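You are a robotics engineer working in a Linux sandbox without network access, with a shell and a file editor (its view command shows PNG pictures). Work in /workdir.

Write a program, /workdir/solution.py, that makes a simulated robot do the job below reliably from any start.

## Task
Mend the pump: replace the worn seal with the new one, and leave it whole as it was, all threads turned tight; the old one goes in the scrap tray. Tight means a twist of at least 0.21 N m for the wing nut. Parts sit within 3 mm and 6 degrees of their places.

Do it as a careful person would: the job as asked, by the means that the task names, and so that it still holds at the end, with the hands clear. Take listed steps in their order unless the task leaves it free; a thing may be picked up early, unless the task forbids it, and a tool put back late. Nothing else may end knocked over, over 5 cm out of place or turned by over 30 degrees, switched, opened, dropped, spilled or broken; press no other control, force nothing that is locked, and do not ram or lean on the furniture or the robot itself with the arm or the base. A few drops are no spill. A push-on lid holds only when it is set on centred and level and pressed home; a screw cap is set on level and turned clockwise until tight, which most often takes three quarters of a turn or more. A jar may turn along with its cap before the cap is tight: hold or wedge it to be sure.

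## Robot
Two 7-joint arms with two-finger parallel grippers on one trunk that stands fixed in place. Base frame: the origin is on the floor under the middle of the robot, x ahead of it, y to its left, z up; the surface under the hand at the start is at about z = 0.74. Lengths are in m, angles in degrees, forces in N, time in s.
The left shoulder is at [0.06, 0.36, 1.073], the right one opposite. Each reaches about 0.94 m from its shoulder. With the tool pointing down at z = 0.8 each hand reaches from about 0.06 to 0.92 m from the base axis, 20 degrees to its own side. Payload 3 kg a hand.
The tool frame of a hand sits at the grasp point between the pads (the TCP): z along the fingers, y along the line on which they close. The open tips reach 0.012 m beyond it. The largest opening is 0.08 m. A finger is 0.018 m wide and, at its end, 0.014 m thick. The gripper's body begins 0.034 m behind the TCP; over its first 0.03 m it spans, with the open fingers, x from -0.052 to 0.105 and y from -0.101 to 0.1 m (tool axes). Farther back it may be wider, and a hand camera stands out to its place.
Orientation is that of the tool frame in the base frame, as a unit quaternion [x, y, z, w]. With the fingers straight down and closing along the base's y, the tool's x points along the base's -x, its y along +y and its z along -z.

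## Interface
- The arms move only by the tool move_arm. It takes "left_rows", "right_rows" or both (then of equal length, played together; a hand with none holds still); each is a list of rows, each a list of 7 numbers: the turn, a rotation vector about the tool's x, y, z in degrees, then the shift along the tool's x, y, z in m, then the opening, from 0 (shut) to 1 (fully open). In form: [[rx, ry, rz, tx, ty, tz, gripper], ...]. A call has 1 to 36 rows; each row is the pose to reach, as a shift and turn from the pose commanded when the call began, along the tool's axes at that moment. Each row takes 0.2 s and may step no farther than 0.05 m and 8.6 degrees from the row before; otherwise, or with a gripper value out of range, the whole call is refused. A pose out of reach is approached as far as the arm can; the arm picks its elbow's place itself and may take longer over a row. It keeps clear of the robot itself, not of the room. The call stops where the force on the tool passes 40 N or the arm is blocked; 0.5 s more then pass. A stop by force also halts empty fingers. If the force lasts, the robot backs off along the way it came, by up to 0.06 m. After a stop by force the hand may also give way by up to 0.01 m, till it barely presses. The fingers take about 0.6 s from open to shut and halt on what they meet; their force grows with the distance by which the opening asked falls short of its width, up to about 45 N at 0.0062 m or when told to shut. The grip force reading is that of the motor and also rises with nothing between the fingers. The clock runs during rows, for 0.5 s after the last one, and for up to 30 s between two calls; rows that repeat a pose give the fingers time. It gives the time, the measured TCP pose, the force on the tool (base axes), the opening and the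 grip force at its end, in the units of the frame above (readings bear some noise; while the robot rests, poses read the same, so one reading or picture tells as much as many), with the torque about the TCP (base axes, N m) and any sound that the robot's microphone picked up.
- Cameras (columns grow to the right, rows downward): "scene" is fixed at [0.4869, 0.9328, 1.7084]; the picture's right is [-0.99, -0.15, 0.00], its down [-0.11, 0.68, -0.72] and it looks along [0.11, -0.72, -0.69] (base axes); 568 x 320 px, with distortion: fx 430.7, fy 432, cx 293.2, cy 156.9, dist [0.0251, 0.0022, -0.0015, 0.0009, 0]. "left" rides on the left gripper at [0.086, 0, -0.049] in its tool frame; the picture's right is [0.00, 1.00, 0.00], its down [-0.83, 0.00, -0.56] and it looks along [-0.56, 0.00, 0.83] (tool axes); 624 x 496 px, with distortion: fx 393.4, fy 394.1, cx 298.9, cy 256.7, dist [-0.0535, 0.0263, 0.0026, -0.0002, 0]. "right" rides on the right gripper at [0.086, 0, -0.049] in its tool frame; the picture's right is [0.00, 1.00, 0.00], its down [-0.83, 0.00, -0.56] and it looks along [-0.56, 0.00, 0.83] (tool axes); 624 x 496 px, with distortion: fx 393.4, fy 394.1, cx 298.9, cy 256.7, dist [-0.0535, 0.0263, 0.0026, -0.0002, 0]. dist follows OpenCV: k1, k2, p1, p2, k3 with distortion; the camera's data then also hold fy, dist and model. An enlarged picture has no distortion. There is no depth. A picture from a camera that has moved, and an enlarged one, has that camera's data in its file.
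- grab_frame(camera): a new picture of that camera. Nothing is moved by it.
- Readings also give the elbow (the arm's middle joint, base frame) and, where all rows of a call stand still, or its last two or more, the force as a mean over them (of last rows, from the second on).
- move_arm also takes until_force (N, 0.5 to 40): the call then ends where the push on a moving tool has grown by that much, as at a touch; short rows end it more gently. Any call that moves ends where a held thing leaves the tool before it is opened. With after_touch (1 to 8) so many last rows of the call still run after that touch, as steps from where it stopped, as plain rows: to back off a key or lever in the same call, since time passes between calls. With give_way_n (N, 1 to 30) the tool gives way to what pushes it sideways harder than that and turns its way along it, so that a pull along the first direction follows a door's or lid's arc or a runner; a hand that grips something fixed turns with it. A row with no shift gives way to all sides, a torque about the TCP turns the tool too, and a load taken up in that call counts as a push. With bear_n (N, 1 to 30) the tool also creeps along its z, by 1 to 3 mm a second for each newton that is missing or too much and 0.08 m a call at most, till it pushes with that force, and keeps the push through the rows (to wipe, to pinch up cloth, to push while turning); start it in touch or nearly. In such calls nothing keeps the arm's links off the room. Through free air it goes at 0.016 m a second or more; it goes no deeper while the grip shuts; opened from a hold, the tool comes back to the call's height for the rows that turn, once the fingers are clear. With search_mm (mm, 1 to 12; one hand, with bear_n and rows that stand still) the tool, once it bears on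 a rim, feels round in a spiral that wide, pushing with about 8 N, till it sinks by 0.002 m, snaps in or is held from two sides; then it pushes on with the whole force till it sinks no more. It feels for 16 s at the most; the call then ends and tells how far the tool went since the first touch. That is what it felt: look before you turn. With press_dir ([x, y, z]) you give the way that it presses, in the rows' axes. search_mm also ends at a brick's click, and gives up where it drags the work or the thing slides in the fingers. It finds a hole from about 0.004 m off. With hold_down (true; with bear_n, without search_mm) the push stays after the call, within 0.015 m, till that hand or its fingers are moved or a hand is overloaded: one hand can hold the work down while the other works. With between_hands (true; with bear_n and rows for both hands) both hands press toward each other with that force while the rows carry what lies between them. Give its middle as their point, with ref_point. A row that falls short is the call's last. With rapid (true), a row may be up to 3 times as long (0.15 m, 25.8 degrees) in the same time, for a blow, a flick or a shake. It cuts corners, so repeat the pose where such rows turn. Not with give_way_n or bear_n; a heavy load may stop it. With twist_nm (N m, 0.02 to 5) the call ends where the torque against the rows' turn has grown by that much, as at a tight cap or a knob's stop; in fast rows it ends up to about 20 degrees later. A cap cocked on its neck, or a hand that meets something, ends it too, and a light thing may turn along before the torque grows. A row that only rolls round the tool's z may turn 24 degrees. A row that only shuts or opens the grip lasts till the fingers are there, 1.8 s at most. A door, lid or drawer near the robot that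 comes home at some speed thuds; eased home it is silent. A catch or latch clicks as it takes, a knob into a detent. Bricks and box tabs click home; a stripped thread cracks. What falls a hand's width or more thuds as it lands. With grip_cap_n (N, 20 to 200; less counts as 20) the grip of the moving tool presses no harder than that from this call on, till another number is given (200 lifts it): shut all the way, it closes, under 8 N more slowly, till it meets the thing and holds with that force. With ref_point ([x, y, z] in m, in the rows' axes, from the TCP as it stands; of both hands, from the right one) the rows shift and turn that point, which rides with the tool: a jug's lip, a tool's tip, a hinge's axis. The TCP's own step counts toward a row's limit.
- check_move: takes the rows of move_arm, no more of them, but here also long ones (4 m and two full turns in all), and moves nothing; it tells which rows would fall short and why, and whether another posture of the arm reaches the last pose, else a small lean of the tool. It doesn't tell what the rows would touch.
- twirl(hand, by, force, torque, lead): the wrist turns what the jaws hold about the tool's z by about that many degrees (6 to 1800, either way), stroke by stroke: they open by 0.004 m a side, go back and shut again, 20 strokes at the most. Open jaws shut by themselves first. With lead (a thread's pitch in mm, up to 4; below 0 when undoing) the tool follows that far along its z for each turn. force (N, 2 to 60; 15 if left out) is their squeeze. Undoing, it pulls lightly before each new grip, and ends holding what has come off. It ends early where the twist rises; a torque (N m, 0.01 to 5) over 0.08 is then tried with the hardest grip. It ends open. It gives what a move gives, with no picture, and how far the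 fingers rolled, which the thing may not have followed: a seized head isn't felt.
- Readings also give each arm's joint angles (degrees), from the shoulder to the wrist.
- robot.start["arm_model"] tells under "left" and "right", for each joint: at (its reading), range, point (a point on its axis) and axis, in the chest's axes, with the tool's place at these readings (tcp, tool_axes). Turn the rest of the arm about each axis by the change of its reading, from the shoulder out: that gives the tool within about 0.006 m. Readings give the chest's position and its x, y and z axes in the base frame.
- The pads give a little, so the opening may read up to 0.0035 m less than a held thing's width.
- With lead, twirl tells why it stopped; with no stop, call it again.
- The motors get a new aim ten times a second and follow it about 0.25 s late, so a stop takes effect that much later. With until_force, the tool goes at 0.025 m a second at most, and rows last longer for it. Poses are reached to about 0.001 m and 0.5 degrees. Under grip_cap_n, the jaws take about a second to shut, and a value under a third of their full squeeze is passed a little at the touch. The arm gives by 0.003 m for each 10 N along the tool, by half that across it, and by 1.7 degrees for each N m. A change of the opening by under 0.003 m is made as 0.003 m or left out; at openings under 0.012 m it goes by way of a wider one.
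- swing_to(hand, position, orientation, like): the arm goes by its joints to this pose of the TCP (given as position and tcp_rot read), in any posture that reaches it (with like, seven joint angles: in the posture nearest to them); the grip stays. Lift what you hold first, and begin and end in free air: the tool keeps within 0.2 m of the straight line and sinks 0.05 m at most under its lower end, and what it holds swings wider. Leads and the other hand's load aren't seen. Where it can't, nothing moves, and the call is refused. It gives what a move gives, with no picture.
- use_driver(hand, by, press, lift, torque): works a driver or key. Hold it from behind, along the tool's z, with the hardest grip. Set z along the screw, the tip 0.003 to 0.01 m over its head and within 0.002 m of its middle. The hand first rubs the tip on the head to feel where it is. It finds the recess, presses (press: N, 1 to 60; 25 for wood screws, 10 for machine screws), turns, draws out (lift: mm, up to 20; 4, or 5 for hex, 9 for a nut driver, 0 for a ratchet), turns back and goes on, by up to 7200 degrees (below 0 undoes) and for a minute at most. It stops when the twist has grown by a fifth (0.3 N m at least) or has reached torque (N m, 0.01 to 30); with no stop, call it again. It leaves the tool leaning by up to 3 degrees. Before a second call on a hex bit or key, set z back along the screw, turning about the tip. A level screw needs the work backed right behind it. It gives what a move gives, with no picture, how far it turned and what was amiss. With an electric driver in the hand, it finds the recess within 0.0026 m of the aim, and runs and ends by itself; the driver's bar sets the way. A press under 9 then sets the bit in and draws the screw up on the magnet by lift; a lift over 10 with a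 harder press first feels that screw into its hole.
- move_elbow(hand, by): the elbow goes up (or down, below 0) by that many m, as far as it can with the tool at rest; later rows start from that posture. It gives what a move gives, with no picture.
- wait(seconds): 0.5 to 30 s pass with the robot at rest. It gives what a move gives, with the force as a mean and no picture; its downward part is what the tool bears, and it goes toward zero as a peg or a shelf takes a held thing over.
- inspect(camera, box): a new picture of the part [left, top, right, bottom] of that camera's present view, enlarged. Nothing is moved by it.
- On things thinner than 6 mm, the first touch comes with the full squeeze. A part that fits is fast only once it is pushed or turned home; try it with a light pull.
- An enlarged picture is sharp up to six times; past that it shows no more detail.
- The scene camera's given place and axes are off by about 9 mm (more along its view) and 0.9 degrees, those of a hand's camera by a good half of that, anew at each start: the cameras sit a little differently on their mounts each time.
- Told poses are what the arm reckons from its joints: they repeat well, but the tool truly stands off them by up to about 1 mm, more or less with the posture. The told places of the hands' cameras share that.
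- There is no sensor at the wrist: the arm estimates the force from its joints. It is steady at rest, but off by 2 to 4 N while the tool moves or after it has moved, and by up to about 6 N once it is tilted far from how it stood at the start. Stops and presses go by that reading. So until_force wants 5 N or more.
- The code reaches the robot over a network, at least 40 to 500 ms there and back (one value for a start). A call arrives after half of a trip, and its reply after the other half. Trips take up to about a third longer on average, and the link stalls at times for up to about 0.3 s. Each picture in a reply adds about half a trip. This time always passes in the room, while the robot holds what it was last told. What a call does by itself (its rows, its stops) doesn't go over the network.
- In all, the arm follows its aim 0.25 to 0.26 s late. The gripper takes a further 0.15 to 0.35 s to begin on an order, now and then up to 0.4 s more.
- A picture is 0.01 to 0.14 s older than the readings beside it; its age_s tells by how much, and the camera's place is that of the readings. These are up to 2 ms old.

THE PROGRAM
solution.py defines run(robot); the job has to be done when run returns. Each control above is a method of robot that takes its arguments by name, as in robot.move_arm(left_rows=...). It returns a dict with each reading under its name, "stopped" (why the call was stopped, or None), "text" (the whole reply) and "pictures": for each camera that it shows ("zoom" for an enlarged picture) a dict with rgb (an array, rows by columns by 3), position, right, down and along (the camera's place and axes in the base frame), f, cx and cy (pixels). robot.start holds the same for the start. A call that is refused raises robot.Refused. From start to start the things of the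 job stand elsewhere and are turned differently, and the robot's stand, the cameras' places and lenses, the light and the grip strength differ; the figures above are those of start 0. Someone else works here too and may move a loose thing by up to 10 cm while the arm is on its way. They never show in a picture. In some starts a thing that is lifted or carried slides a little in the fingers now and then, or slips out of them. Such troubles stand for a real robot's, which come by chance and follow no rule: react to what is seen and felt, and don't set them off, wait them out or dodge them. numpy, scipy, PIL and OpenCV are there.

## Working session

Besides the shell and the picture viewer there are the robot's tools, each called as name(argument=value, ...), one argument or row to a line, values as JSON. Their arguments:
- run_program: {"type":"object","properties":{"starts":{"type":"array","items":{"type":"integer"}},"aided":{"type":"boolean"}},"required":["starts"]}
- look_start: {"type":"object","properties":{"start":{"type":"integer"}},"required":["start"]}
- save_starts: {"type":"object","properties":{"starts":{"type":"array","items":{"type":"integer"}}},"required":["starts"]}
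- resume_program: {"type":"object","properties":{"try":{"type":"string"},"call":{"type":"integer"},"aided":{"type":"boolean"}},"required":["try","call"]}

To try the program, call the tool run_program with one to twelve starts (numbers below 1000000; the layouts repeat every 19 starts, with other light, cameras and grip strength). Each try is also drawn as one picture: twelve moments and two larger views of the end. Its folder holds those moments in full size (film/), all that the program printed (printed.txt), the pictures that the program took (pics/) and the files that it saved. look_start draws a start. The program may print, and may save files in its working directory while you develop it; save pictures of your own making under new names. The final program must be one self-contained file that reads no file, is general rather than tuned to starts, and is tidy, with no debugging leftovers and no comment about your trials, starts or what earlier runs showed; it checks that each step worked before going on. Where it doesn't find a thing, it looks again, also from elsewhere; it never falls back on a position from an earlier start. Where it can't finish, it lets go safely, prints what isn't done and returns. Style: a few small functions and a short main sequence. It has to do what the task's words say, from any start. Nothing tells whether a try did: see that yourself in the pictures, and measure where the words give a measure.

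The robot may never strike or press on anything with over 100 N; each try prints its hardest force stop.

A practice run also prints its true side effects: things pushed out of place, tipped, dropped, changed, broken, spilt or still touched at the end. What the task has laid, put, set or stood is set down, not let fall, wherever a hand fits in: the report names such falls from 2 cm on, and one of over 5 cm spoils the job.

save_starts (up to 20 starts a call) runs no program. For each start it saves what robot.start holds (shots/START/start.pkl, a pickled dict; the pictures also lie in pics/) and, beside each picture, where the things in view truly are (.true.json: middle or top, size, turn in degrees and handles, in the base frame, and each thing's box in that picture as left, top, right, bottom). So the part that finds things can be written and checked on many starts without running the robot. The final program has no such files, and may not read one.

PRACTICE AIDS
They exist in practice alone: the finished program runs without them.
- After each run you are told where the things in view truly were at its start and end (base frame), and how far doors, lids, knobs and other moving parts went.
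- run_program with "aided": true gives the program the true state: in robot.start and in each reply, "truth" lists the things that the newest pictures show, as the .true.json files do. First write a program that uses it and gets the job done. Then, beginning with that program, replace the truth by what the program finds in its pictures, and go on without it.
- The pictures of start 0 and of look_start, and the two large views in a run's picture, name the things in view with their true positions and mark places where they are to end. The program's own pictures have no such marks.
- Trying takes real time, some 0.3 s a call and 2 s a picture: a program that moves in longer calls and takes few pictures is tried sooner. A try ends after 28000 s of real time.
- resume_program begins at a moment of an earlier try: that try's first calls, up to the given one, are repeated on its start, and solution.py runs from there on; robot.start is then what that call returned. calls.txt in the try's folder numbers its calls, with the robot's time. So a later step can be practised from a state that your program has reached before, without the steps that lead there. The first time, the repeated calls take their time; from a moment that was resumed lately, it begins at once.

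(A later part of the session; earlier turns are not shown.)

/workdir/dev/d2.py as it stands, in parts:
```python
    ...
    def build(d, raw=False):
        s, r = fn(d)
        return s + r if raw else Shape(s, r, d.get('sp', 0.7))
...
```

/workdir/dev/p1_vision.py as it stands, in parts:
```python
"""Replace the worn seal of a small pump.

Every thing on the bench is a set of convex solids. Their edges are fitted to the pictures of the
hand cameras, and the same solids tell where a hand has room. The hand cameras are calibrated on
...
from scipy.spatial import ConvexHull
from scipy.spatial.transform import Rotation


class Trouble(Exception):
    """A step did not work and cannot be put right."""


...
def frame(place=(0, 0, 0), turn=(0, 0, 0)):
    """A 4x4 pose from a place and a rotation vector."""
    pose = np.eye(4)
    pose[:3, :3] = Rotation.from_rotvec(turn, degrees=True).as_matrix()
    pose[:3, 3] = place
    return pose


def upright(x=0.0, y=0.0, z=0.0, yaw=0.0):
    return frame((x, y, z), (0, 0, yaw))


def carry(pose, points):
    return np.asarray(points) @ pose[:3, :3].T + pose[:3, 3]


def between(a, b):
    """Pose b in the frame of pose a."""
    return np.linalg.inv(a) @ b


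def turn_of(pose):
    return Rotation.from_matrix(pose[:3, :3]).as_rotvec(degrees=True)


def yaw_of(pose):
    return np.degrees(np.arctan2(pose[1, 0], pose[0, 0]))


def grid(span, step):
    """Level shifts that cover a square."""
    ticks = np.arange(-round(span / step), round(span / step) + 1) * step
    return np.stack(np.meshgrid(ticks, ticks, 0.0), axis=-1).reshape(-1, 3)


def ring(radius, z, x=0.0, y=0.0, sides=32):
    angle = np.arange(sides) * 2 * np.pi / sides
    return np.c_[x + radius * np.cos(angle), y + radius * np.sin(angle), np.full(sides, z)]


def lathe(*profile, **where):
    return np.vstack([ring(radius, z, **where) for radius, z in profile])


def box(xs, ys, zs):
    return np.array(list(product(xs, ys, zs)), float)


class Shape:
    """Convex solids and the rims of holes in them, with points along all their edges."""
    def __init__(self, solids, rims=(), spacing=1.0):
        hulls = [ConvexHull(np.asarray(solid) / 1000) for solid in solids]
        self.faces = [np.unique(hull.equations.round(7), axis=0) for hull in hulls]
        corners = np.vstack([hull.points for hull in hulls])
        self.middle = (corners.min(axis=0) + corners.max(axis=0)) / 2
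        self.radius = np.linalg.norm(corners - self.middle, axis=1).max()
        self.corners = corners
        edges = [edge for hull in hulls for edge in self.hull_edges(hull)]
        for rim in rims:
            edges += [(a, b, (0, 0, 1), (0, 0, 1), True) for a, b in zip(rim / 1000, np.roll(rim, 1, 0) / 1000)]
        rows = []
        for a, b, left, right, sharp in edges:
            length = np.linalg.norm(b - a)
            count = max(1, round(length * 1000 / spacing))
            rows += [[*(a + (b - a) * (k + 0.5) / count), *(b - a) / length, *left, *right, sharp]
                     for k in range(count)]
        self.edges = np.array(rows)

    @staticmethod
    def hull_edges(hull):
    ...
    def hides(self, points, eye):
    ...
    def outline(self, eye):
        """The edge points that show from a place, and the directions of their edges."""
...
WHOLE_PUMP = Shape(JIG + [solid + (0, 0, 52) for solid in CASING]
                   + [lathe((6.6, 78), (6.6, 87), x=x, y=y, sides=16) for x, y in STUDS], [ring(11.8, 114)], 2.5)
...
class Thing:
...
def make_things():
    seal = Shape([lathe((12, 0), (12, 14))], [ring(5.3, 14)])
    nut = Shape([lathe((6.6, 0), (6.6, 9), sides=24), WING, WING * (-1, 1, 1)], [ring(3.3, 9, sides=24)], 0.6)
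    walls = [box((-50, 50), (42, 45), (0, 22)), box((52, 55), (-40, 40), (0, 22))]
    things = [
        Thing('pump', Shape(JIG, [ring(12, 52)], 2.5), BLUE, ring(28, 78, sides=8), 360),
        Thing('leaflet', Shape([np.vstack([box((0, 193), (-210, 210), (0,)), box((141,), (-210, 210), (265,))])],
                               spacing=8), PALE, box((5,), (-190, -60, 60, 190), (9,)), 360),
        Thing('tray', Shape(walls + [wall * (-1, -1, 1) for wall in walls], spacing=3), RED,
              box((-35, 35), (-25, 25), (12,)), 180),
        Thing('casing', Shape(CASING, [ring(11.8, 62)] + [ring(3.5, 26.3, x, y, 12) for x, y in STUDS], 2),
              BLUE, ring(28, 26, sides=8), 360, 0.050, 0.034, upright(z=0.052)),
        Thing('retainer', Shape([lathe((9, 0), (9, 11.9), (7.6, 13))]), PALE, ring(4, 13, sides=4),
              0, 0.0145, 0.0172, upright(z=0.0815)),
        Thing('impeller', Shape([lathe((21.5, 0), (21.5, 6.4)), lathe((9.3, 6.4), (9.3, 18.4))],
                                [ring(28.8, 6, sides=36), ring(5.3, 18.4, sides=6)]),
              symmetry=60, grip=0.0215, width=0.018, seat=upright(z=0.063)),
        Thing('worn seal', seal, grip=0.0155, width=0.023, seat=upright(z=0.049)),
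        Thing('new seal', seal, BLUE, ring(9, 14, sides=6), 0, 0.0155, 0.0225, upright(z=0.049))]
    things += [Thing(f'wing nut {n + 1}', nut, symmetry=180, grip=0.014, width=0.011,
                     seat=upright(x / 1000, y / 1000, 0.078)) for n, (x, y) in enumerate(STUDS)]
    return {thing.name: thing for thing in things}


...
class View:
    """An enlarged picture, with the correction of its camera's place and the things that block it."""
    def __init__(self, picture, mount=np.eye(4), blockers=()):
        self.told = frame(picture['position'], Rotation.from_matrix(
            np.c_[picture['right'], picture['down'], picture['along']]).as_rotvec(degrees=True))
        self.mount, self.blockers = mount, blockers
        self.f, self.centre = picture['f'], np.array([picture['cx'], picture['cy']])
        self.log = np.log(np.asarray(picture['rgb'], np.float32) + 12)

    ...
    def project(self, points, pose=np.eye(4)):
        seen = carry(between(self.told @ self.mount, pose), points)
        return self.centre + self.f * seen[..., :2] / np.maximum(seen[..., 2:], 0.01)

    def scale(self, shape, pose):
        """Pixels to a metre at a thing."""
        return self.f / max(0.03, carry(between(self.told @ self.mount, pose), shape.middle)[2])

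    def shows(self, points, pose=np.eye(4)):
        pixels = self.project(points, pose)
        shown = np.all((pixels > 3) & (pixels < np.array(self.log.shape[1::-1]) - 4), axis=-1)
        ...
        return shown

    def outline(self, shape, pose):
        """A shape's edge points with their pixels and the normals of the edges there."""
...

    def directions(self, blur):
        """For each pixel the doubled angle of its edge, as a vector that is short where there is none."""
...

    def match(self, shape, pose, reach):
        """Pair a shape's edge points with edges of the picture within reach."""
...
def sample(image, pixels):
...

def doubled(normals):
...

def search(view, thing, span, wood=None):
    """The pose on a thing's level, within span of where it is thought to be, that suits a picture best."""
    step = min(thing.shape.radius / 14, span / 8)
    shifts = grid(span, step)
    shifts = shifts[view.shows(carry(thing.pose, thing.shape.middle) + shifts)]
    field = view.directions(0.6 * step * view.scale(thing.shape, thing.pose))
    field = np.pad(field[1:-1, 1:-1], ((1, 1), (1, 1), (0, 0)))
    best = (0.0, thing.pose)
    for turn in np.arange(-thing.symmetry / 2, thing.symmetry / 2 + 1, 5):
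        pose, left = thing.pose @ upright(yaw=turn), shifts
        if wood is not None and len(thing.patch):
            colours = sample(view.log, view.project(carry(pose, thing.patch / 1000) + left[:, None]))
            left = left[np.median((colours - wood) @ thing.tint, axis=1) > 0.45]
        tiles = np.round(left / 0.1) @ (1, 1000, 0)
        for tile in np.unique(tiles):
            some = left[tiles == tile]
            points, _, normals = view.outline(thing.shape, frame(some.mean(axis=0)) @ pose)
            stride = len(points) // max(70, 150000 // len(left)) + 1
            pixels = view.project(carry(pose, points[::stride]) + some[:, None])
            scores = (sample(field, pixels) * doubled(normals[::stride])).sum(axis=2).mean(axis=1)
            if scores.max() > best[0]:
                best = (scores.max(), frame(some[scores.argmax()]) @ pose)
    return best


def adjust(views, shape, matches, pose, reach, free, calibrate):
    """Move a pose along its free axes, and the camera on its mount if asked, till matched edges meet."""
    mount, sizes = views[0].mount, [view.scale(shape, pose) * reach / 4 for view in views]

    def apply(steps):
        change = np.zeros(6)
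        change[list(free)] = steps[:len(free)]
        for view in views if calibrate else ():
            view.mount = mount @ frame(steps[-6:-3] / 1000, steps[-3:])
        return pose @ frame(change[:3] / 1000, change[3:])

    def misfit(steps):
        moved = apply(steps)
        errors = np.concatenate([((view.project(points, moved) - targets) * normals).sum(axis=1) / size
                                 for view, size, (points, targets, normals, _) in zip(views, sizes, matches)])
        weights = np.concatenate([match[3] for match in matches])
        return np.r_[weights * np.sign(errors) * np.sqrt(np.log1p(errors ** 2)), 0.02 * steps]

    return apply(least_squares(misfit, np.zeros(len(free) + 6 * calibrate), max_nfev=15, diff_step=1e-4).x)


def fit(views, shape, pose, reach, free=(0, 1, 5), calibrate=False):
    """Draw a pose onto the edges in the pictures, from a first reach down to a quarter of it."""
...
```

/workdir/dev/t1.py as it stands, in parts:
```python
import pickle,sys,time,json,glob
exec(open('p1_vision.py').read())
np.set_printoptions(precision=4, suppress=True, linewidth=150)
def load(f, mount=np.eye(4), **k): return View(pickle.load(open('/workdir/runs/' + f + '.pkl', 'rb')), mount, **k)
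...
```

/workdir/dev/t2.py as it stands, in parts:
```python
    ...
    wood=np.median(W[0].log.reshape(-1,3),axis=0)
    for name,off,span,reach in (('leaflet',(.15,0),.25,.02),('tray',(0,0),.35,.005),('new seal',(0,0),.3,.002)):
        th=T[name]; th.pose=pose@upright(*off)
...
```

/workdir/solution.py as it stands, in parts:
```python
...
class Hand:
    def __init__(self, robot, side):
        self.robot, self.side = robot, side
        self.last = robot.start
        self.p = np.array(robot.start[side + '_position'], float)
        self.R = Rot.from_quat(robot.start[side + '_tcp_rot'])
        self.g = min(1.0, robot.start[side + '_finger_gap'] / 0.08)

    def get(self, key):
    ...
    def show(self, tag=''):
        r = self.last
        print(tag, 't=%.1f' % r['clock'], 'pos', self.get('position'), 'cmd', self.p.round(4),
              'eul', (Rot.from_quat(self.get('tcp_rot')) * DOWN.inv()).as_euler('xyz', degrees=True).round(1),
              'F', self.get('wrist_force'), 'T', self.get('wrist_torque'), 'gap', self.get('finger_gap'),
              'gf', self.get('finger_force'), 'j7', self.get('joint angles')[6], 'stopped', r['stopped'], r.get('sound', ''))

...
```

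View /tmp/m.png

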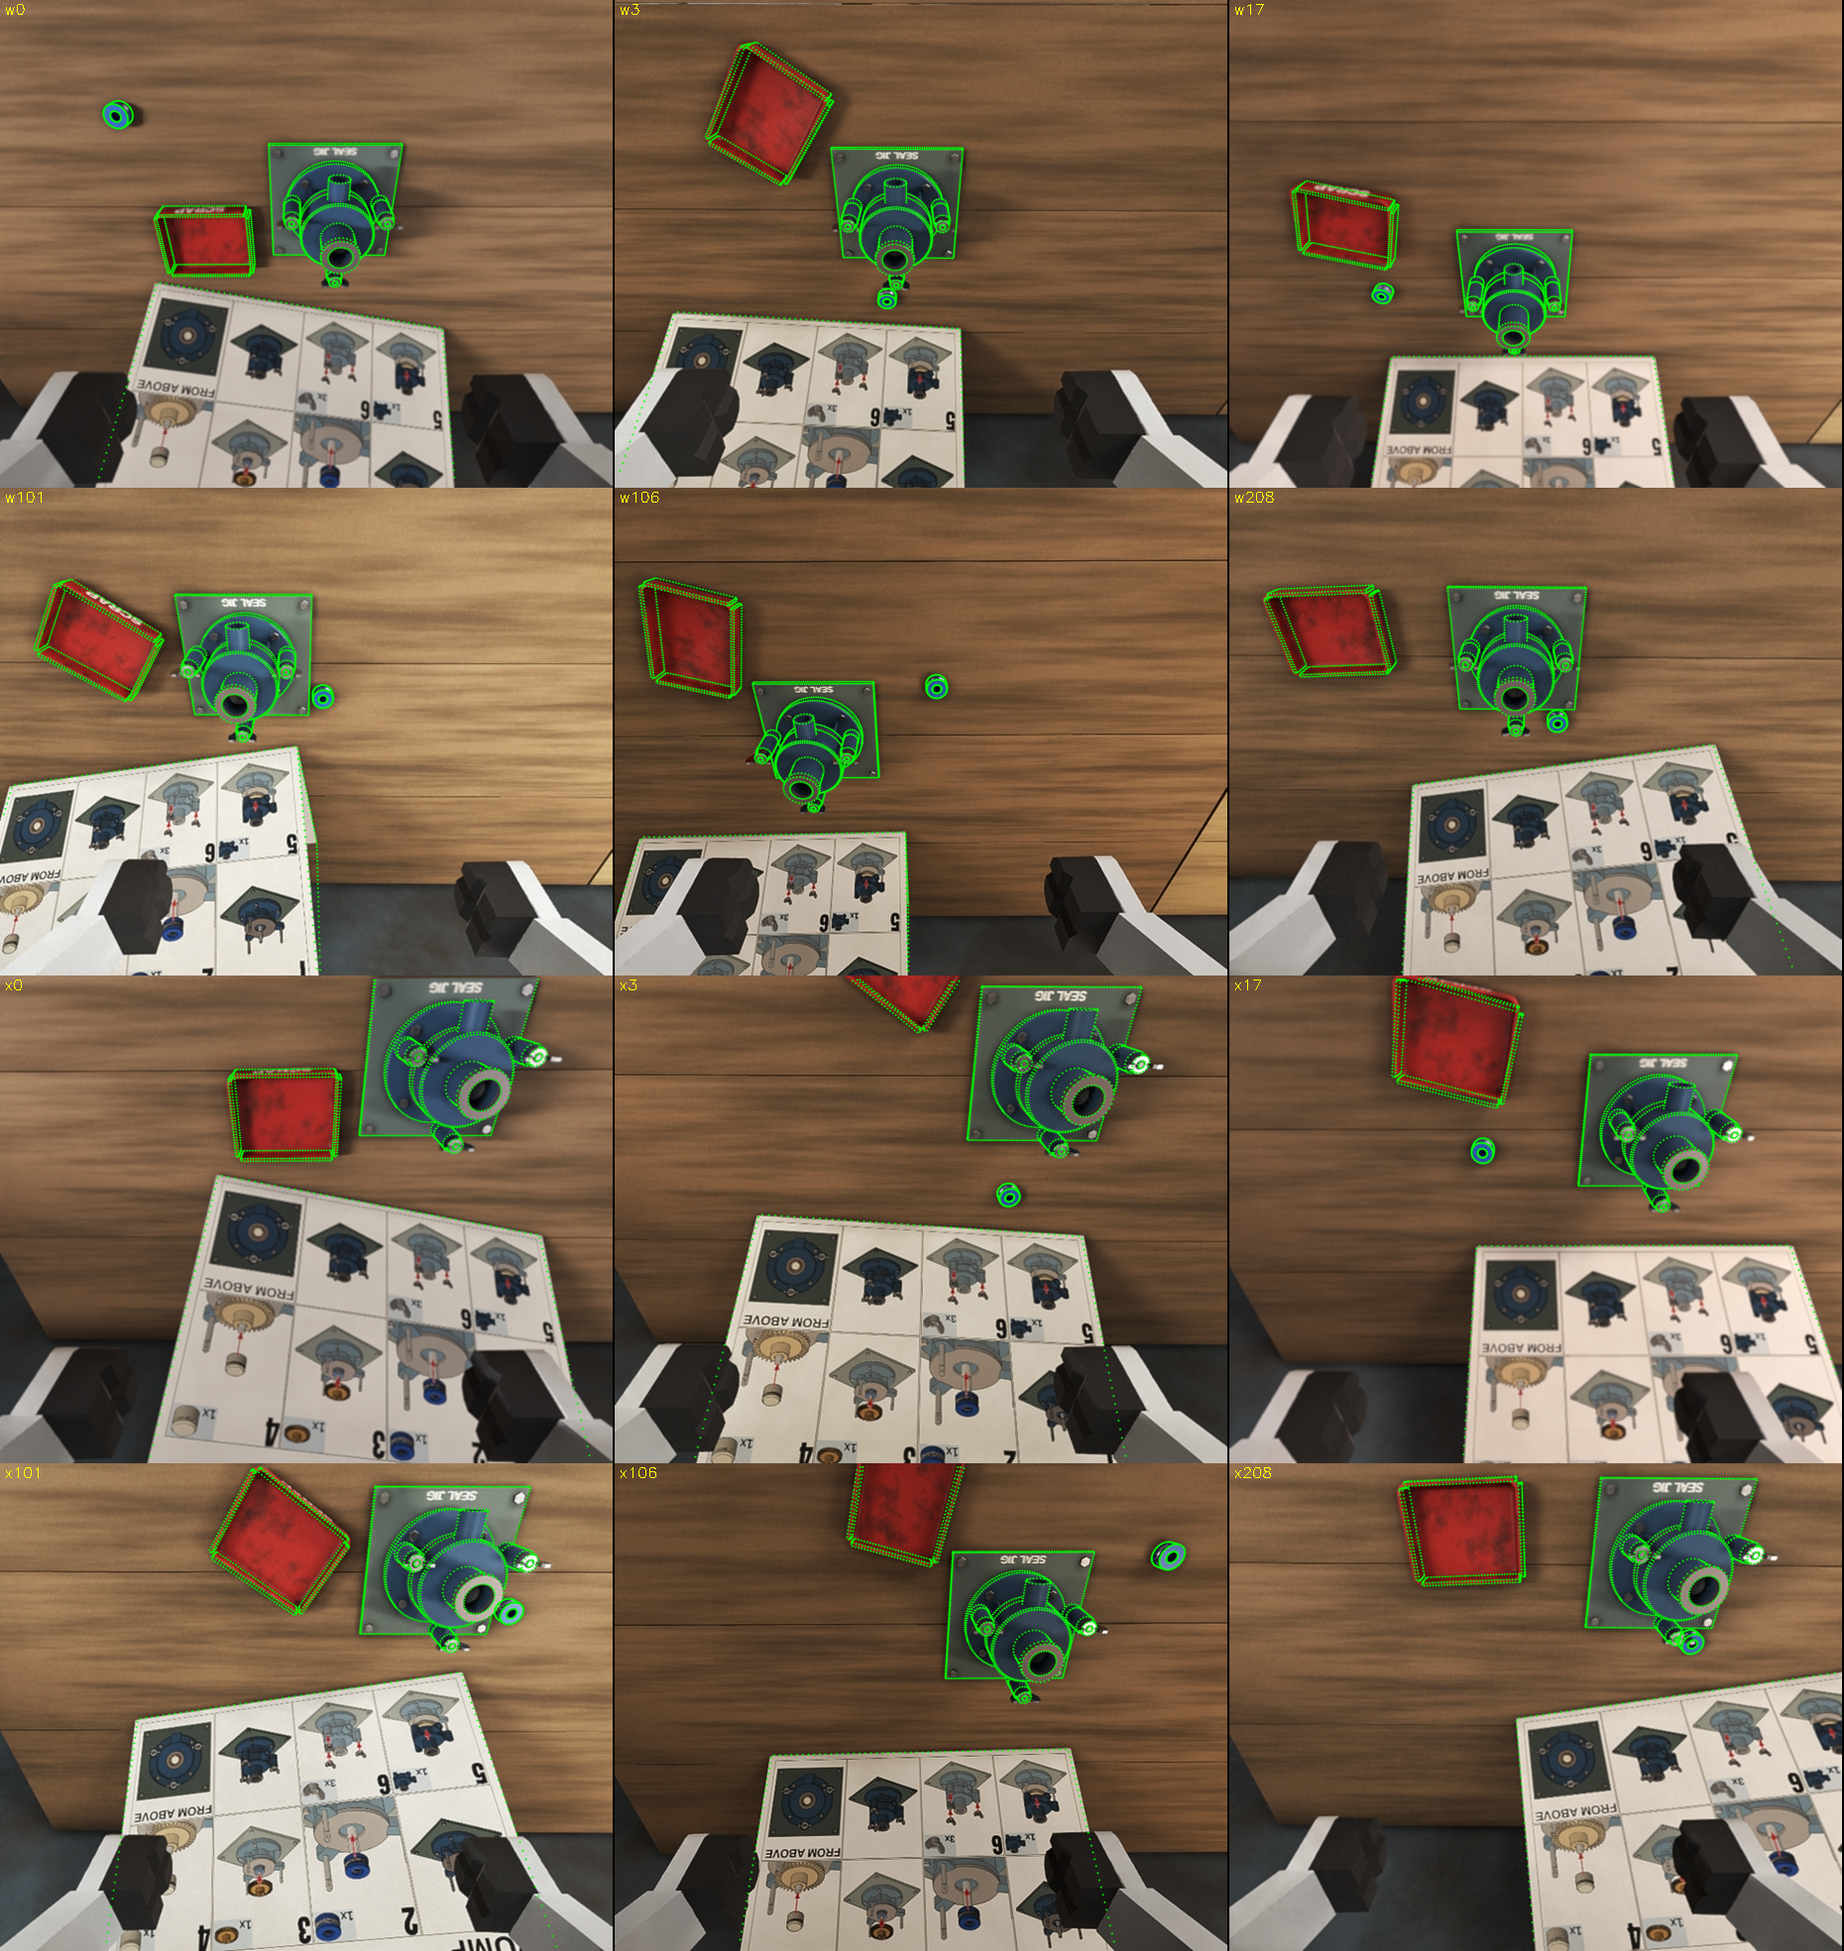

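```bash
cd /workdir/dev; python3 - <<'EOF'
s=open('p1_vision.py').read()
a=s.index('def search('); b=s.index('def adjust(')
s=s[:a]+'''def search(view, thing, span, wood=None):
    """The pose on a thing's level, within span of where it is thought to be, that suits a picture best."""
    step = min(thing.shape.radius / 14, span / 8)
    shifts = grid(span, step)
    if wood is not None and len(thing.patch):
        colours = sample(view.log, view.project(carry(thing.pose, thing.patch / 1000) + shifts[:, None]))
        shifts = shifts[np.median((colours - wood) @ thing.tint, axis=1) > 0.45]
    shifts = shifts[view.shows(carry(thing.pose, thing.shape.middle) + shifts)]
    field = view.directions(0.6 * step * view.scale(thing.shape, thing.pose))
    field = np.pad(field[1:-1, 1:-1], ((1, 1), (1, 1), (0, 0)))
    tiles = np.round(shifts / 0.1) @ (1, 1000, 0)
    best = (0.0, thing.pose)
    for tile, turn in product(np.unique(tiles), np.arange(-thing.symmetry / 2, thing.symmetry / 2 + 1, 5)):
        pose, some = thing.pose @ upright(yaw=turn), shifts[tiles == tile]
        points, _, normals = view.outline(thing.shape, frame(some.mean(axis=0)) @ pose)
        stride = len(points) // max(70, 150000 // len(shifts)) + 1
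        pixels = view.project(carry(pose, points[::stride]) + some[:, None])
        scores = (sample(field, pixels) * doubled(normals[::stride])).sum(axis=2).mean(axis=1)
        if scores.max() > best[0]:
            best = (scores.max(), frame(some[scores.argmax()]) @ pose)
    return best


'''+s[b:]
s=s.replace('''class Trouble(Exception):
    """A step did not work and cannot be put right."""
''','''class Trouble(Exception):
    """A step did not work."""
''')
s=s.replace("PALE, box((5,), (-190, -60, 60, 190), (9,)), 360)","PALE, box((70,), (-120, -40, 40, 120), (130,)), 120)")
s=s.replace("box((-35, 35), (-25, 25), (12,)), 180)","ring(25, 12, sides=6), 180)")
open('p1_vision.py','w').write(s)
EOF
cat > p2_arm.py <<'EOF'


# Moving. An aim is x, y, z of the TCP, the tool's lean about x and y, and its yaw.

DOWN = frame(turn=(0, 180, 0))
TIP = 0.0125
PALM = Shape([np.vstack([box((-22, 22), (-100, 100), (-34,)), box((-33, 33), (-102, 102), (-50, -100))]),
              box((-52, -25), (-18, 18), (-34, -80)), box((68, 105), (-18, 18), (-34, -75)),
              box((30, 70), (-6, 6), (-55, -90)), lathe((55, -100), (65, -260), sides=8)], spacing=8)
FINGER = Shape([box((-9, 9), (0, 14), (12, -12)), np.vstack([box((-9, 9), (7, 14), (-12,)),
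                                                            box((-11, 11), (12, 26), (-34,))])], spacing=3)


def tool_pose(aim):
    return frame(aim[:3], (aim[3], aim[4], 0)) @ upright(yaw=aim[5]) @ DOWN


def aim_of(pose, near):
    """The aim for a tool pose, with the yaw that is nearest to a given one."""
    axis = np.cross((0, 0, -1), pose[:3, 2])
    lean = axis / (np.linalg.norm(axis) + 1e-12) * np.degrees(np.arccos(np.clip(-pose[2, 2], -1, 1)))
    yaw = yaw_of(frame(turn=-lean) @ pose @ DOWN)
    return np.array([*pose[:3, 3], *lean[:2], near + (yaw - near + 180) % 360 - 180])


def shifted(aim, x=0.0, y=0.0, z=0.0, yaw=0.0):
    return np.asarray(aim) + (x, y, z, 0, 0, yaw)


def backed(aim, distance):
    return shifted(aim, *(-distance * tool_pose(aim)[:3, 2]))


def line(start, end, step=0.04, turn=7.0):
    """Evenly spaced aims after start, up to end."""
    change = end - start
    count = max(np.linalg.norm(change[:3]) / step, (np.linalg.norm(change[3:5]) + abs(change[5])) / turn, 1)
    return list(np.linspace(start, end, int(np.ceil(count - 1e-6)) + 1)[1:])


class Arm:
    def __init__(self, robot, side):
        self.robot, self.side, self.reply = robot, side, robot.start
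        self.sign = 1 if side == 'left' else -1
        self.aim, self.opening = aim_of(self.pose(), 0), 0.08
        self.home = np.array([0.36, 0.42 * self.sign, 1.08, 0, 0, 0])
        self.shoulder = robot.start['chest position'] + np.array(robot.start['arm_model'][side]['point'][1])
        self.lens, self.mount = View(robot.start['pictures'][side]), np.eye(4)
        self.lens.told = between(self.pose(), self.lens.told)
        self.load, self.hold = None, None

    def read(self, what):
        return np.array(self.reply[f'{self.side}_{what}'], float)

    def pose(self):
        return frame(self.read('position'), Rotation.from_quat(self.read('tcp_rot')).as_rotvec(degrees=True))

    def aim_for(self, pose):
        return aim_of(pose, -60 * self.sign)

    def reaches(self, aim, spare=0.01):
        """Whether the wrist can turn so far, and the upper arm and forearm span the way to it."""
        axis = tool_pose(aim)[:3, 2]
        way = aim[:3] - 0.207 * axis - self.shoulder
        span = np.hypot(way @ axis, np.linalg.norm(np.cross(way, axis)) - 0.088)
        return 0.28 < span < 0.719 - spare and -200 <= aim[5] * self.sign <= 80

    def pieces(self, aim, opening):
        tool = tool_pose(aim)
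        pieces = [Thing('palm', PALM, pose=tool)]
        if self.load:
            pieces.append(replace(self.load, pose=tool @ self.hold))
        return pieces + [Thing('finger', FINGER, pose=tool @ upright(yaw=turn) @ upright(y=opening / 2))
                         for turn in (0, 180)]

    def play(self, steps, **guards):
        """Go through pairs of aim and opening. Tells whether the arm got to the end of them."""
        for first in range(0, len(steps), 36):
            start, rows, turn = tool_pose(self.aim), [], np.zeros(3)
            for self.aim, self.opening in steps[first:first + 36]:
                change = between(start, tool_pose(self.aim))
                before, turn = turn, turn_of(change)
                if np.linalg.norm(turn - before) > 180:
                    turn -= 360 * turn / np.linalg.norm(turn)
                rows.append([float(value) for value in (*turn, *change[:3, 3], min(1, self.opening / 0.08))])
            begun = aim_of(start, self.aim[5])
            self.reply = self.robot.move_arm(**{f'{self.side}_rows': rows}, **guards)
            if self.reply['stopped']:
                self.aim = aim_of(self.pose(), -60 * self.sign)
                return False
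        return True

    def move(self, *aims, opening=None, step=0.04, turn=7.0, **guards):
        opening = self.opening if opening is None else opening
        aims = [self.aim, *map(np.array, aims)]
        path = [aim for start, end in zip(aims, aims[1:]) for aim in line(start, end, step, turn)]
        return self.play([(aim, opening) for aim in path + aims[-1:]], **guards)

    def settle(self, aim, tolerance=0.0003):
        """Correct the tool's place in free air till it reads as the aim."""
        for _ in range(3):
            self.aim = aim_of(self.pose(), aim[5])
            if np.all(np.abs(self.aim - aim) < [tolerance] * 3 + [1000 * tolerance] * 3):
                break
            self.move(aim)
        self.aim = np.array(aim)

    def lower(self, aim, force=8, step=0.003):
        return self.move(aim, step=step, until_force=force)

    def grip(self, opening):
        self.play([(self.aim, opening)] * 2)
        return float(self.read('finger_gap'))

    def holds(self):
        return self.load is not None and abs(self.read('finger_gap') - self.load.width) < 0.004

    def look(self, point=None, radius=None, blockers=()):
        """An enlarged picture of a ball around a point, or of all that the camera sees."""
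        size = np.array(self.lens.log.shape[1::-1])
        middle = half = size / 2
        if point is not None:
            point = carry(np.linalg.inv(self.pose()), point)
            self.lens.mount = self.mount
            distance = np.linalg.norm(point - self.lens.eye(np.eye(4)))
            half = half * np.clip(1.15 * self.lens.f * radius / distance / half[1], 1 / 6, 1)
            middle = np.clip(self.lens.project(point), half, size - half)
        corners = [int(value) for value in (*(middle - half), *(middle + half))]
        picture = self.robot.inspect(camera=self.side, box=corners)['pictures']['zoom']
        fingers = self.pieces(aim_of(self.pose(), 0), self.read('finger_gap'))[-2:]
        return View(picture, self.mount, [*blockers, *fingers])
EOF
cat > p3_bench.py <<'EOF'


# Finding, picking up and setting down

class Bench:
    """The two arms, and what is known of the things on the bench."""

    def __init__(self, robot):
        self.left, self.right = Arm(robot, 'left'), Arm(robot, 'right')
        self.things = make_things()
        self.pump = self.things['pump']
        self.height, self.wood, self.views = 0.74, None, []

    def others(self, *but):
        but = (*but, self.left.load, self.right.load)
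        return [thing for thing in self.things.values() if thing.pose is not None and thing not in but]

    def seat(self, part):
        return self.pump.pose @ part.seat

    def room(self, arm, aim, opening, *but):
        """The least distance from a hand and its load to the things on the bench."""
        least = 0.05
        for a, b in product(arm.pieces(aim, opening), self.others(*but)):
            apart = np.linalg.norm(carry(a.pose, a.shape.middle) - carry(b.pose, b.shape.middle))
            if apart - a.shape.radius - b.shape.radius < least:
                least = min(least, *(d.shape.distance(carry(between(d.pose, c.pose), c.shape.skin)).min()
                                     for c, d in ((a, b), (b, a))))
        return least

    def travel(self, arm, aim, opening=None, alone=True):
        """Rise as far as the things on the way ask for, cross over and come down to an aim."""
        other = self.right if arm is self.left else self.left
        if alone and not other.load and np.abs(other.aim - other.home).max() > 0.01:
            self.travel(other, other.home, alone=False)
        start, gap = arm.aim, max(arm.read('finger_gap'), opening or 0)
        lowest = self.height + 0.075 + (arm.load.grip if arm.load else TIP)
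        for z in max(start[2], aim[2], lowest) + np.arange(0, 0.25, 0.01):
            over = [shifted(end, z=z - end[2]) for end in (start, aim)]
            if all(self.room(arm, place, gap) > 0.01 for place in line(*over, 0.015, 10)):
                break
        if not arm.move(*over, aim, opening=opening):
            raise Trouble(f'the {arm.side} arm was stopped on its way: {arm.reply["stopped"]}')
        if arm.load and not arm.holds():
            raise Trouble(f'the {arm.load.name} left the fingers')

    def spot(self, view, thing, span):
        """Look for a thing near where it is thought to be, and note its pose. Gives the agreement."""
        _, pose = search(view, thing, span, self.wood)
        pose = fit([view], thing.shape, pose, thing.shape.radius / 12, (0, 1, 5) if thing.symmetry else (0, 1))
        return view.agreement(thing.shape, pose), pose

    def sight(self, arm, thing, span=0.008):
        """Whether a thing shows near where it is thought to be. If so, its pose is brought up to date."""
        view = arm.look(carry(thing.pose, thing.shape.middle), thing.shape.radius + span, self.others(thing))
        agreement, pose = self.spot(view, thing, span)
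        if agreement > SEEN:
            thing.pose = pose
        return agreement > SEEN

    def hunt(self, thing, span=0.13):
        """Look for a thing from several sides, first near where it was last and then farther off."""
        arm = self.right if self.left.load else self.left
        thing.pose = upright(*thing.pose[:2, 3], self.height, yaw_of(thing.pose))
        for span, yaw in product((span, 0.3), arm.sign * np.array([0, -90, 75, -180])):
            aim = np.array([*carry(upright(*thing.pose[:3, 3], yaw), (-0.07, 0, 0.25)), 0, 0, yaw])
            while not arm.reaches(aim) or self.room(arm, aim, 0.08) < 0.02:
                aim[:3] += 0.1 * (arm.home[:3] - aim[:3])
            self.travel(arm, aim, None if arm.load else 0.08)
            if self.sight(arm, thing, span):
                return
        raise Trouble(f'the {thing.name} is nowhere to be seen')

    def free_places(self, thing):
        """Poses on bare bench with room for a hand all round, the handiest first."""
        places = self.pump.pose[:3, 3] + grid(0.3, 0.02)
        places = places[np.argsort(np.linalg.norm(places - places.mean(axis=0) - (-0.12, 0.1, 0), axis=1))]
        for other in self.others(thing):
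            tall = max(other.shape.corners[:, 2].max(), thing.shape.corners[:, 2].max()) > 0.04
            apart = other.shape.distance(carry(np.linalg.inv(other.pose), places + (0, 0, 0.003)))
            places = places[apart > (0.085 if tall else 0.035) + thing.shape.radius]
        for place in places:
            around = place + ring(thing.shape.radius + 0.02, 0)
            tints = [sample(view.log, view.project(around)) - self.wood for view in self.views if view.shows(around).all()]
            if any(np.quantile(np.ptp(tint, axis=1), 0.9) < 0.3 for tint in tints):
                yield upright(*place, yaw_of(thing.pose))

    def best(self, choices, thing, opening):
        """Of triples of cost, arm and aim, the cheapest that is in reach and leaves the hand room."""
        best = (np.inf, None, None)
        for cost, arm, aim in sorted(choices, key=lambda choice: choice[0]):
            if cost < best[0] and arm.reaches(aim) and arm.reaches(backed(aim, HOVER)):
                room = min(self.room(arm, backed(aim, back), opening, thing) for back in (0, HOVER / 2, HOVER))
                cost += 8 * max(0, 12 - 1000 * room)
                if room > 0.002 and cost < best[0]:
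                    best = (cost, arm, aim)
        return best[1:]

    def grasp(self, thing, arms):
        """An arm and an aim at which it sees a thing and can take it, upright if possible."""
        choices = []
        turns = (0, 180) if thing.symmetry == 180 else np.r_[-200:81:10]
        for (rank, arm), turn, lean in product(enumerate(arms), turns, (0, 10, -10, 20, -20, 30, -30)):
            height = thing.grip + 0.004 * abs(np.sin(np.radians(lean)))
            aim = arm.aim_for(thing.pose @ upright(z=height, yaw=turn) @ frame(turn=(0, lean, 0)) @ DOWN)
            eye = carry(tool_pose(backed(aim, HOVER)), arm.lens.eye(np.eye(4)))
            top = carry(thing.pose, thing.shape.middle * (1, 1, 2) + ring(0.006, 0, sides=4))
            if not any(other.shape.hides(*np.split(carry(np.linalg.inv(other.pose), [*top, eye]), [4])).any()
                       for other in self.others(thing)):
                choices.append((150 * rank + (50 + abs(lean) if lean else 0) + abs(aim[5] + 20 * arm.sign) / 10, arm, aim))
        arm, aim = self.best(choices, thing, thing.width + PLAY)
        if arm is None:
            raise Trouble(f'no hand can get at the {thing.name}')
        return arm, aim

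    def take(self, arm, thing, aim):
        """Look at a thing from just above an aim, and shut the fingers on it."""
        grasp = between(thing.pose, tool_pose(aim))
        self.travel(arm, backed(aim, HOVER), thing.width + PLAY)
        if not self.sight(arm, thing):
            raise Trouble(f'the {thing.name} is not where it was')
        aim = aim_of(thing.pose @ grasp, aim[5])
        arm.move(backed(aim, 0.022))
        arm.settle(backed(aim, 0.022))
        if not arm.lower(aim) or abs(arm.grip(0) - thing.width) > 0.002 or not self.sight(arm, thing, 0.004):
            self.let_go(arm, thing)
            raise Trouble(f'the fingers missed the {thing.name}')
        arm.load, arm.hold = thing, between(arm.pose(), thing.pose)

    def let_go(self, arm, thing):
        arm.load = None
        arm.grip(thing.width + PLAY)
        arm.move(backed(arm.aim, HOVER))

    def pick(self, thing, *arms):
        """Take a thing from the bench, wherever it has got to. Gives the arm that holds it."""
        for tries_left in reversed(range(5)):
            try:
                arm, aim = self.grasp(thing, arms)
                self.take(arm, thing, aim)
                arm.move(backed(arm.aim, 0.03))
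                return arm
            except Trouble as trouble:
                if not tries_left:
                    raise
                print(trouble)
                self.hunt(thing)

    def approach(self, arm, places, alone=True):
        """Bring a load over the first of some places that the hand can get to. Gives the aim there."""
        for place in places:
            aims = [arm.aim_for(place @ upright(yaw=turn) @ np.linalg.inv(arm.hold)) for turn in range(0, 360, 15)]
            _, aim = self.best([(abs(aim[5] + 20 * arm.sign) / 10, arm, aim) for aim in aims], None, arm.load.width + PLAY)
            if aim is not None:
                self.travel(arm, backed(aim, HOVER), alone=alone)
                return aim
        raise Trouble(f'there is no place for the {arm.load.name}')

    def set_down(self, arm, aim):
        thing = arm.load
        arm.move(backed(aim, 0.012))
        arm.lower(shifted(aim, z=-0.0005), 6 + 8 * (thing.name == 'casing'), 0.002)
        thing.pose = arm.pose() @ arm.hold
        thing.pose = upright(*thing.pose[:2, 3], (tool_pose(aim) @ arm.hold)[2, 3], yaw_of(thing.pose))
        self.let_go(arm, thing)

    def park(self, arm):
        self.set_down(arm, self.approach(arm, self.free_places(arm.load)))
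EOF
cat > p4_job.py <<'EOF'


# The job

def calibrate(views, pump, free):
    """Fit the camera's mount, and the free axes of the pump's pose, to pictures of the whole pump."""
    starts = [search(view, replace(pump, symmetry=30), 0.025)[1] for view in views]
    matches = [view.match(pump.shape, start, 0.004) for view, start in zip(views, starts)]
    pose = adjust(views, pump.shape, matches, pump.pose, 0.02, free, True)
    return fit(views, pump.shape, pose, 0.004, free, True)


def agreement(views, thing):
    return np.mean([view.agreement(thing.shape, thing.pose) for view in views])


def find_pump(bench):
    left, pump = bench.left, replace(bench.pump, shape=WHOLE_PUMP, symmetry=90, pose=upright(0.65, 0.1, bench.height))
    for x, y in ((0.38, 0.3), (0.38, 0.0), (0.54, 0.1)):
        bench.travel(left, np.array([x, y, 1.1, 0, 0, 0]))
        bench.views.insert(0, left.look())
    bench.wood = np.median(bench.views[0].log, axis=(0, 1))
    for view in bench.views:
        score, pose = search(view, pump, 0.35, bench.wood)
        if score > 0.33:
            return replace(pump, pose=pose)
    raise Trouble('the pump is nowhere to be seen')


def measure_pump(bench, pump):
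    """Calibrate the left camera on the pump, and feel how high the pump stands."""
    left, views = bench.left, []
    for x, y, z, yaw in ((-0.06, -0.13, 0.32, 0), (-0.06, 0.13, 0.32, 0), (-0.03, 0.03, 0.2, 70), (-0.04, 0, 0.2, 0),
                         (0, -0.03, 0.2, -80), (0, 0, 0.21, -170), (0, 0, 0.16, -110), (0, 0, 0.16, 20)):
        left.move([*(pump.pose[:3, 3] + (x, y, z)), 0, 0, yaw])
        views.append(left.look(carry(pump.pose, pump.shape.middle), 0.2 if z > 0.3 else 0.09))
    pump.pose = calibrate(views, pump, (0, 1, 5))
    pump = max((replace(pump, pose=pump.pose @ upright(yaw=turn)) for turn in range(0, 360, 90)),
               key=lambda turned: agreement(views, turned))
    top = np.array([*carry(pump.pose, (0, 0, 0.114 + TIP)), 0, 0, 20])
    left.move(shifted(top, z=0.012), opening=0.022)
    if left.lower(shifted(top, z=-0.015), 5, 0.0015):
        raise Trouble('the top of the pump cannot be felt')
    pump.pose[2, 3] = bench.height = left.read('position')[2] - TIP - 0.114
    left.move(shifted(top, z=0.05))
    pump.pose = calibrate(views, pump, (0, 1, 5))
    if agreement(views, pump) < 0.45:
        raise Trouble('the pictures do not show the pump clearly')
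    left.mount = views[0].mount
    bench.views += views[:2]
    for view in bench.views:
        view.mount = left.mount
    return pump


def survey(bench):
    pump = measure_pump(bench, find_pump(bench))
    bench.pump.pose = pump.pose
    for part in bench.things.values():
        if part.seat is not None and part.name != 'new seal':
            part.pose = bench.seat(part)
    for name, ahead in (('leaflet', 0.15), ('tray', 0), ('new seal', 0)):
        thing = bench.things[name]
        thing.pose = upright(*pump.pose[:3, 3] + (ahead, 0, 0))
        for view in bench.views:
            view.blockers = [*bench.others(thing), *view.blockers[-2:]]
        seen, pose = max((bench.spot(view, thing, 0.33) for view in bench.views[:1] + bench.views[3:]), key=lambda found: found[0])
        if seen > SEEN:
            thing.pose = pose
        else:
            bench.hunt(thing)
    views = []
    for x, y, yaw in ((-0.05, -0.17, 80), (-0.14, -0.1, 50), (-0.14, -0.1, 15)):
        bench.travel(bench.right, np.array([*(pump.pose[:3, 3] + (x, y, 0.22)), 0, 0, yaw]))
        views.append(bench.right.look(carry(pump.pose, pump.shape.middle), 0.11))
    calibrate(views, pump, ())
    bench.right.mount = views[0].mount


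def regrip(arm, aim, gap):
    """Steps that let go of a wing nut, swing back over its wings and shut on it again at an aim."""
    here, above = shifted(aim, yaw=arm.aim[5] - aim[5]), shifted(aim, z=0.018)
    swing = [shifted(here, z=0.018), *line(shifted(here, z=0.018), above, turn=22.5), above, aim, aim]
    return [(here, 0), (here, gap)] + [(each, gap) for each in swing] + [(aim, 0)]


def stroke(start, turn):
    """Steps that turn a nut and follow its thread."""
    return [(aim, 0) for aim in line(start, shifted(start, z=PITCH * turn / 360, yaw=turn), turn=22.5)]


def comes_along(arm, steps):
    """Run steps and then pull a little. Tells whether the hand rose, or what it holds is fast."""
    pulled = shifted(steps[-1][0], z=0.003)
    if not arm.play(steps + [(pulled, 0)]):
        raise Trouble(f'the {arm.load.name} jams: {arm.reply["stopped"]}')
    return arm.read('position')[2] > pulled[2] - 0.0012


def nut_aim(bench, nut, low):
    """The aim for gripping a nut across its wings, with a yaw between low and half a turn more."""
    return np.array([*carry(nut.pose, (0, 0, nut.grip)), 0, 0, low + (yaw_of(nut.pose) - low) % 180])


def see_on_pump(bench, part, yaw=-20):
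    """Check by sight that a part sits at its place in the pump."""
    for yaw in (yaw, yaw - 90, yaw + 90):
        bench.travel(bench.left, np.array([*carry(bench.seat(part), (0, 0, part.grip + HOVER)), 0, 0, yaw]))
        if bench.sight(bench.left, part, 0.004):
            return np.linalg.norm(part.pose[:3, 3] - bench.seat(part)[:3, 3]) < 0.002
    return False


def unscrew(bench, nut):
    left = bench.left
    if not see_on_pump(bench, nut):
        raise Trouble(f'the {nut.name} is not on its stud')
    bench.take(left, nut, nut_aim(bench, nut, -190))
    aim, steps = shifted(left.aim, *(bench.seat(nut)[:2, 3] - left.aim[:2])), []
    for _ in range(20):
        steps += stroke(aim, 45 - aim[5])
        if comes_along(left, steps):
            left.move(shifted(left.aim, z=0.015))
            return
        aim = shifted(steps[-1][0], yaw=-180)
        steps = regrip(left, aim, nut.width + PLAY)
    raise Trouble(f'the {nut.name} does not come off')


def lift_off(bench, part):
    left = bench.left
    bench.take(left, part, np.array([*carry(part.pose, (0, 0, part.grip)), 0, 0, -20]))
    clear = shifted(left.aim, z=bench.height + 0.103 - part.pose[2, 3])
    if not left.move(clear, step=0.004) or not left.holds():
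        raise Trouble(f'the {part.name} does not come off')


def pull_off_seal(bench, seal):
    """Take the worn seal from under the impeller with the right hand. Tells whether it was there."""
    left, right = bench.left, bench.right
    bench.travel(left, np.array([0.45, 0, bench.height + 0.18, 0, 0, -90]))
    left.move(left.aim + (0, 0, 0, -90, 0, 0))
    foot = (left.pose() @ left.hold)[:3, 3]
    aim = np.array([*(foot - (0, seal.grip, 0)), 90, 0, 90])
    bench.travel(right, shifted(aim, y=-0.1), 0.048)
    right.move(backed(aim, 0.018))
    right.settle(backed(aim, 0.018))
    right.lower(aim)
    if abs(right.grip(0) - seal.width) < 0.003:
        right.load, right.hold = seal, between(upright(z=seal.grip) @ DOWN, np.eye(4))
    right.move(backed(aim, 0.015), step=0.003)
    right.move(backed(aim, 0.12), [0.45, -0.2, aim[2], 0, 0, 60])
    left.move(left.aim * (1, 1, 1, 0, 0, 1))
    return right.holds()


def scrap(bench, seal):
    right, tray = bench.right, bench.things['tray']
    places = [tray.pose @ upright(*shift[:2], 0.004) for shift in sorted(grid(0.02, 0.02), key=np.linalg.norm)]
    aim = bench.approach(right, places)
    if not bench.sight(right, tray, 0.015):
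        raise Trouble('the tray is not where it was')
    bench.set_down(right, aim)
    if not bench.sight(right, seal):
        raise Trouble('the worn seal is not in the tray')


def still_held(bench, arm):
    part, pose = arm.load, arm.pose() @ arm.hold
    view = arm.look(carry(pose, part.shape.middle), part.shape.radius + 0.004)
    seen = fit([view], part.shape, pose, 0.0015, (0, 1, 2, 3, 4, 5) if part.symmetry else (0, 1, 2, 3, 4))
    slid = np.abs(view.project(part.shape.skin, seen) - view.project(part.shape.skin, pose)).mean() / view.scale(part.shape, pose)
    print('   in hand: %.2f -> %.2f slid %.2f mm' % (view.agreement(part.shape, pose), view.agreement(part.shape, seen), slid * 1000), between(pose, seen)[:3, 3] * 1000, turn_of(between(pose, seen)))
    return True


def bring(bench, part, above):
    """Fetch a part and hold it with its foot at a height over the bench, in line with its seat."""
    left = bench.left
    while True:
        arm = bench.pick(part, left, bench.right)
        if arm is left and np.abs(left.aim[3:5]).max() < 2:
            break
        bench.park(arm)
    turns = np.arange(0, 360, 60 if part.symmetry == 60 else 360 if part.symmetry == 360 else 5)
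    aims = [left.aim_for(bench.seat(part) @ upright(yaw=turn) @ np.linalg.inv(left.hold)) for turn in turns]
    aim = min(aims, key=lambda each: abs(each[5] - (45 if part.symmetry == 180 else -20)))
    over = shifted(aim, z=above - part.seat[2, 3])
    bench.travel(left, over)
    left.settle(over)
    still_held(bench, left)
    return aim


def slide_on(bench, part):
    left = bench.left
    aim = bring(bench, part, 0.099)
    left.lower(shifted(aim, z=-0.001), 14)
    left.move(shifted(aim, z=-0.003))
    if left.read('position')[2] > aim[2] + 0.001:
        raise Trouble(f'the {part.name} does not go home')
    left.move(aim)
    part.pose = bench.seat(part)
    bench.let_go(left, part)
    if not see_on_pump(bench, part):
        raise Trouble(f'the {part.name} is not in its place')


def press_on(bench, part):
    left = bench.left
    aim = bring(bench, part, 0.094)
    left.lower(aim, 10, 0.002)
    for depth in np.arange(0.006, 0.02, 0.0015):
        left.move(shifted(aim, z=-depth), step=0.002)
        if left.reply.get('heard') or left.reply['stopped']:
            break
    if comes_along(left, [(aim, 0)]):
        raise Trouble(f'the {part.name} does not go home')
    left.move(aim)
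    part.pose = bench.seat(part)
    bench.let_go(left, part)


def screw_on(bench, nut):
    left = bench.left
    seated = bring(bench, nut, 0.091)
    aim = shifted(seated, z=0.0063)
    left.lower(aim, 10, 0.002)
    steps = stroke(aim, -180)
    if comes_along(left, steps):
        raise Trouble(f'the {nut.name} does not take the thread')
    for _ in range(18):
        aim = shifted(steps[-1][0], yaw=180)
        steps = stroke(aim, -180)
        left.play(regrip(left, aim, nut.width + PLAY))
        if not left.play(steps, twist_nm=0.35):
            break
    nut.pose = bench.seat(nut) @ upright(yaw=left.aim[5])
    bench.let_go(left, nut)
    tighten(bench, nut)


def tighten(bench, nut):
    left = bench.left
    if not see_on_pump(bench, nut, np.clip(left.aim[5], -100, -20)):
        raise Trouble(f'the {nut.name} is not down on the casing')
    aim = shifted(nut_aim(bench, nut, -120), z=0.0075)
    bench.travel(left, backed(aim, 0.02))
    left.settle(backed(aim, 0.02))
    left.lower(aim)
    left.grip(0)
    for _ in range(14):
        left.move(shifted(left.aim, yaw=-5))
        if left.read('wrist_torque')[2] > 0.65:
            break
    else:
        raise Trouble(f'the {nut.name} does not get tight')
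    bench.let_go(left, nut)


def mend(bench):
    left, things = bench.left, bench.things
    nuts = [thing for name, thing in things.items() if name.startswith('wing nut')]
    survey(bench)
    for nut in nuts:
        unscrew(bench, nut)
        bench.park(left)
    for name in ('casing', 'retainer'):
        lift_off(bench, things[name])
        bench.park(left)
    things['worn seal'].pose = None
    lift_off(bench, things['impeller'])
    if not pull_off_seal(bench, things['worn seal']):
        raise Trouble('no seal under the impeller')
    bench.park(left)
    scrap(bench, things['worn seal'])
    slide_on(bench, things['new seal'])
    slide_on(bench, things['impeller'])
    press_on(bench, things['retainer'])
    slide_on(bench, things['casing'])
    for nut in reversed(nuts):
        screw_on(bench, nut)


def run(robot):
    bench = Bench(robot)
    try:
        mend(bench)
        print('The pump is mended.')
    except Trouble as trouble:
        print('Not finished:', trouble)
    for arm in (bench.left, bench.right):
        if not arm.load:
            bench.travel(arm, arm.home, alone=False)
EOF
python3 - <<'EOF'
s=open('p1_vision.py').read()
s=s.replace("        self.edges = np.array(rows)\n","        self.edges = np.array(rows)\n        self.skin = self.edges[::len(rows) // 600 + 1, :3]\n")
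s=s.replace('''class Trouble(Exception):''','''HOVER = 0.05    # from this far back a hand looks at what it is about to take
PLAY = 0.011    # the fingers open this much wider than a thing
PITCH = 0.001   # of the studs' thread
SEEN = 0.42     # the agreement of outline and picture from which a thing counts as seen


class Trouble(Exception):''').replace("Rotation\n\n\nHOVER","Rotation\n\nHOVER")
open('p1_vision.py','w').write(s)
s=open('p2_arm.py').read()
s=s.replace("            begun = aim_of(start, self.aim[5])\n","")
open('p2_arm.py','w').write(s)
EOF
cat > p9_log.py <<'EOF'


# ---- development log, not part of the final program
np.set_printoptions(precision=4, suppress=True, linewidth=200)
import sys as _sys
_N = [0]
class _Proxy:
    def __init__(self, robot): self.robot, self.start, self.Refused = robot, robot.start, robot.Refused
    def move_arm(self, **k):
        r = self.robot.move_arm(**k); _N[0] += 1
        s = 'left' if 'left_rows' in k else 'right'; f = _sys._getframe(2); names = []
        while f and len(names) < 3: names.append(f.f_code.co_name); f = f.f_back
        q = Rotation.from_quat(r[s + '_tcp_rot']).as_matrix(); P = np.eye(4); P[:3, :3] = q
        print('  %d %.0fs %s %s n%d' % (_N[0], r['clock'], s[0], '<'.join(names), len(k[s + '_rows'])), np.array(r[s + '_position']), aim_of(P, -60 if s == 'left' else 60)[3:].round(1), 'F', r[s + '_wrist_force'], 'Tz', r[s + '_wrist_torque'][2], 'gap', r[s + '_finger_gap'], r.get('heard') or '', (r['stopped'] or '')[:110])
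        return r
    def inspect(self, **k):
        r = self.robot.inspect(**k); _N[0] += 1
        if 'truth' in r: print('      truth', '; '.join('%s %s y%s t%s' % (t['name'], t['centre'], t.get('yaw'), t.get('tilt')) for t in r['truth'] if 'centre' in t and t['name'] != 'leaflet'))
        return r
_spot = Bench.spot
def _spot2(self, view, thing, span, *a):
    r = _spot(self, view, thing, span, *a)
    print('    %d spot %s span %.3f agree %.2f' % (_N[0], thing.name, span, r[0]), r[1][:3, 3], 'yaw %.1f' % yaw_of(r[1]), 'moved', ((r[1][:3, 3] - thing.pose[:3, 3]) * 1000).round(1))
    return r
Bench.spot = _spot2
_cal = calibrate
def calibrate(views, pump, free):
    p = _cal(views, pump, free)
    print('    calib', p[:3, 3], 'yaw %.2f' % yaw_of(p), 'mount', views[0].mount[:3, 3] * 1000, turn_of(views[0].mount), np.round([v.agreement(pump.shape, p) for v in views], 2))
    return p
_run = run
def run(robot):
    _run(_Proxy(robot))
EOF
cat > build.sh <<'EOF'
#!/bin/bash
cd /workdir/dev; cat p1_vision.py p2_arm.py p3_bench.py p4_job.py "$@" > ../solution.py; python3 -m pyflakes ../solution.py 2>/dev/null; python3 -c "exec(open('/workdir/solution.py').read()); make_things()"; wc -l ../solution.py
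EOF
chmod +x build.sh; ./build.sh p9_log.py
```

```text
938 ../solution.py
```

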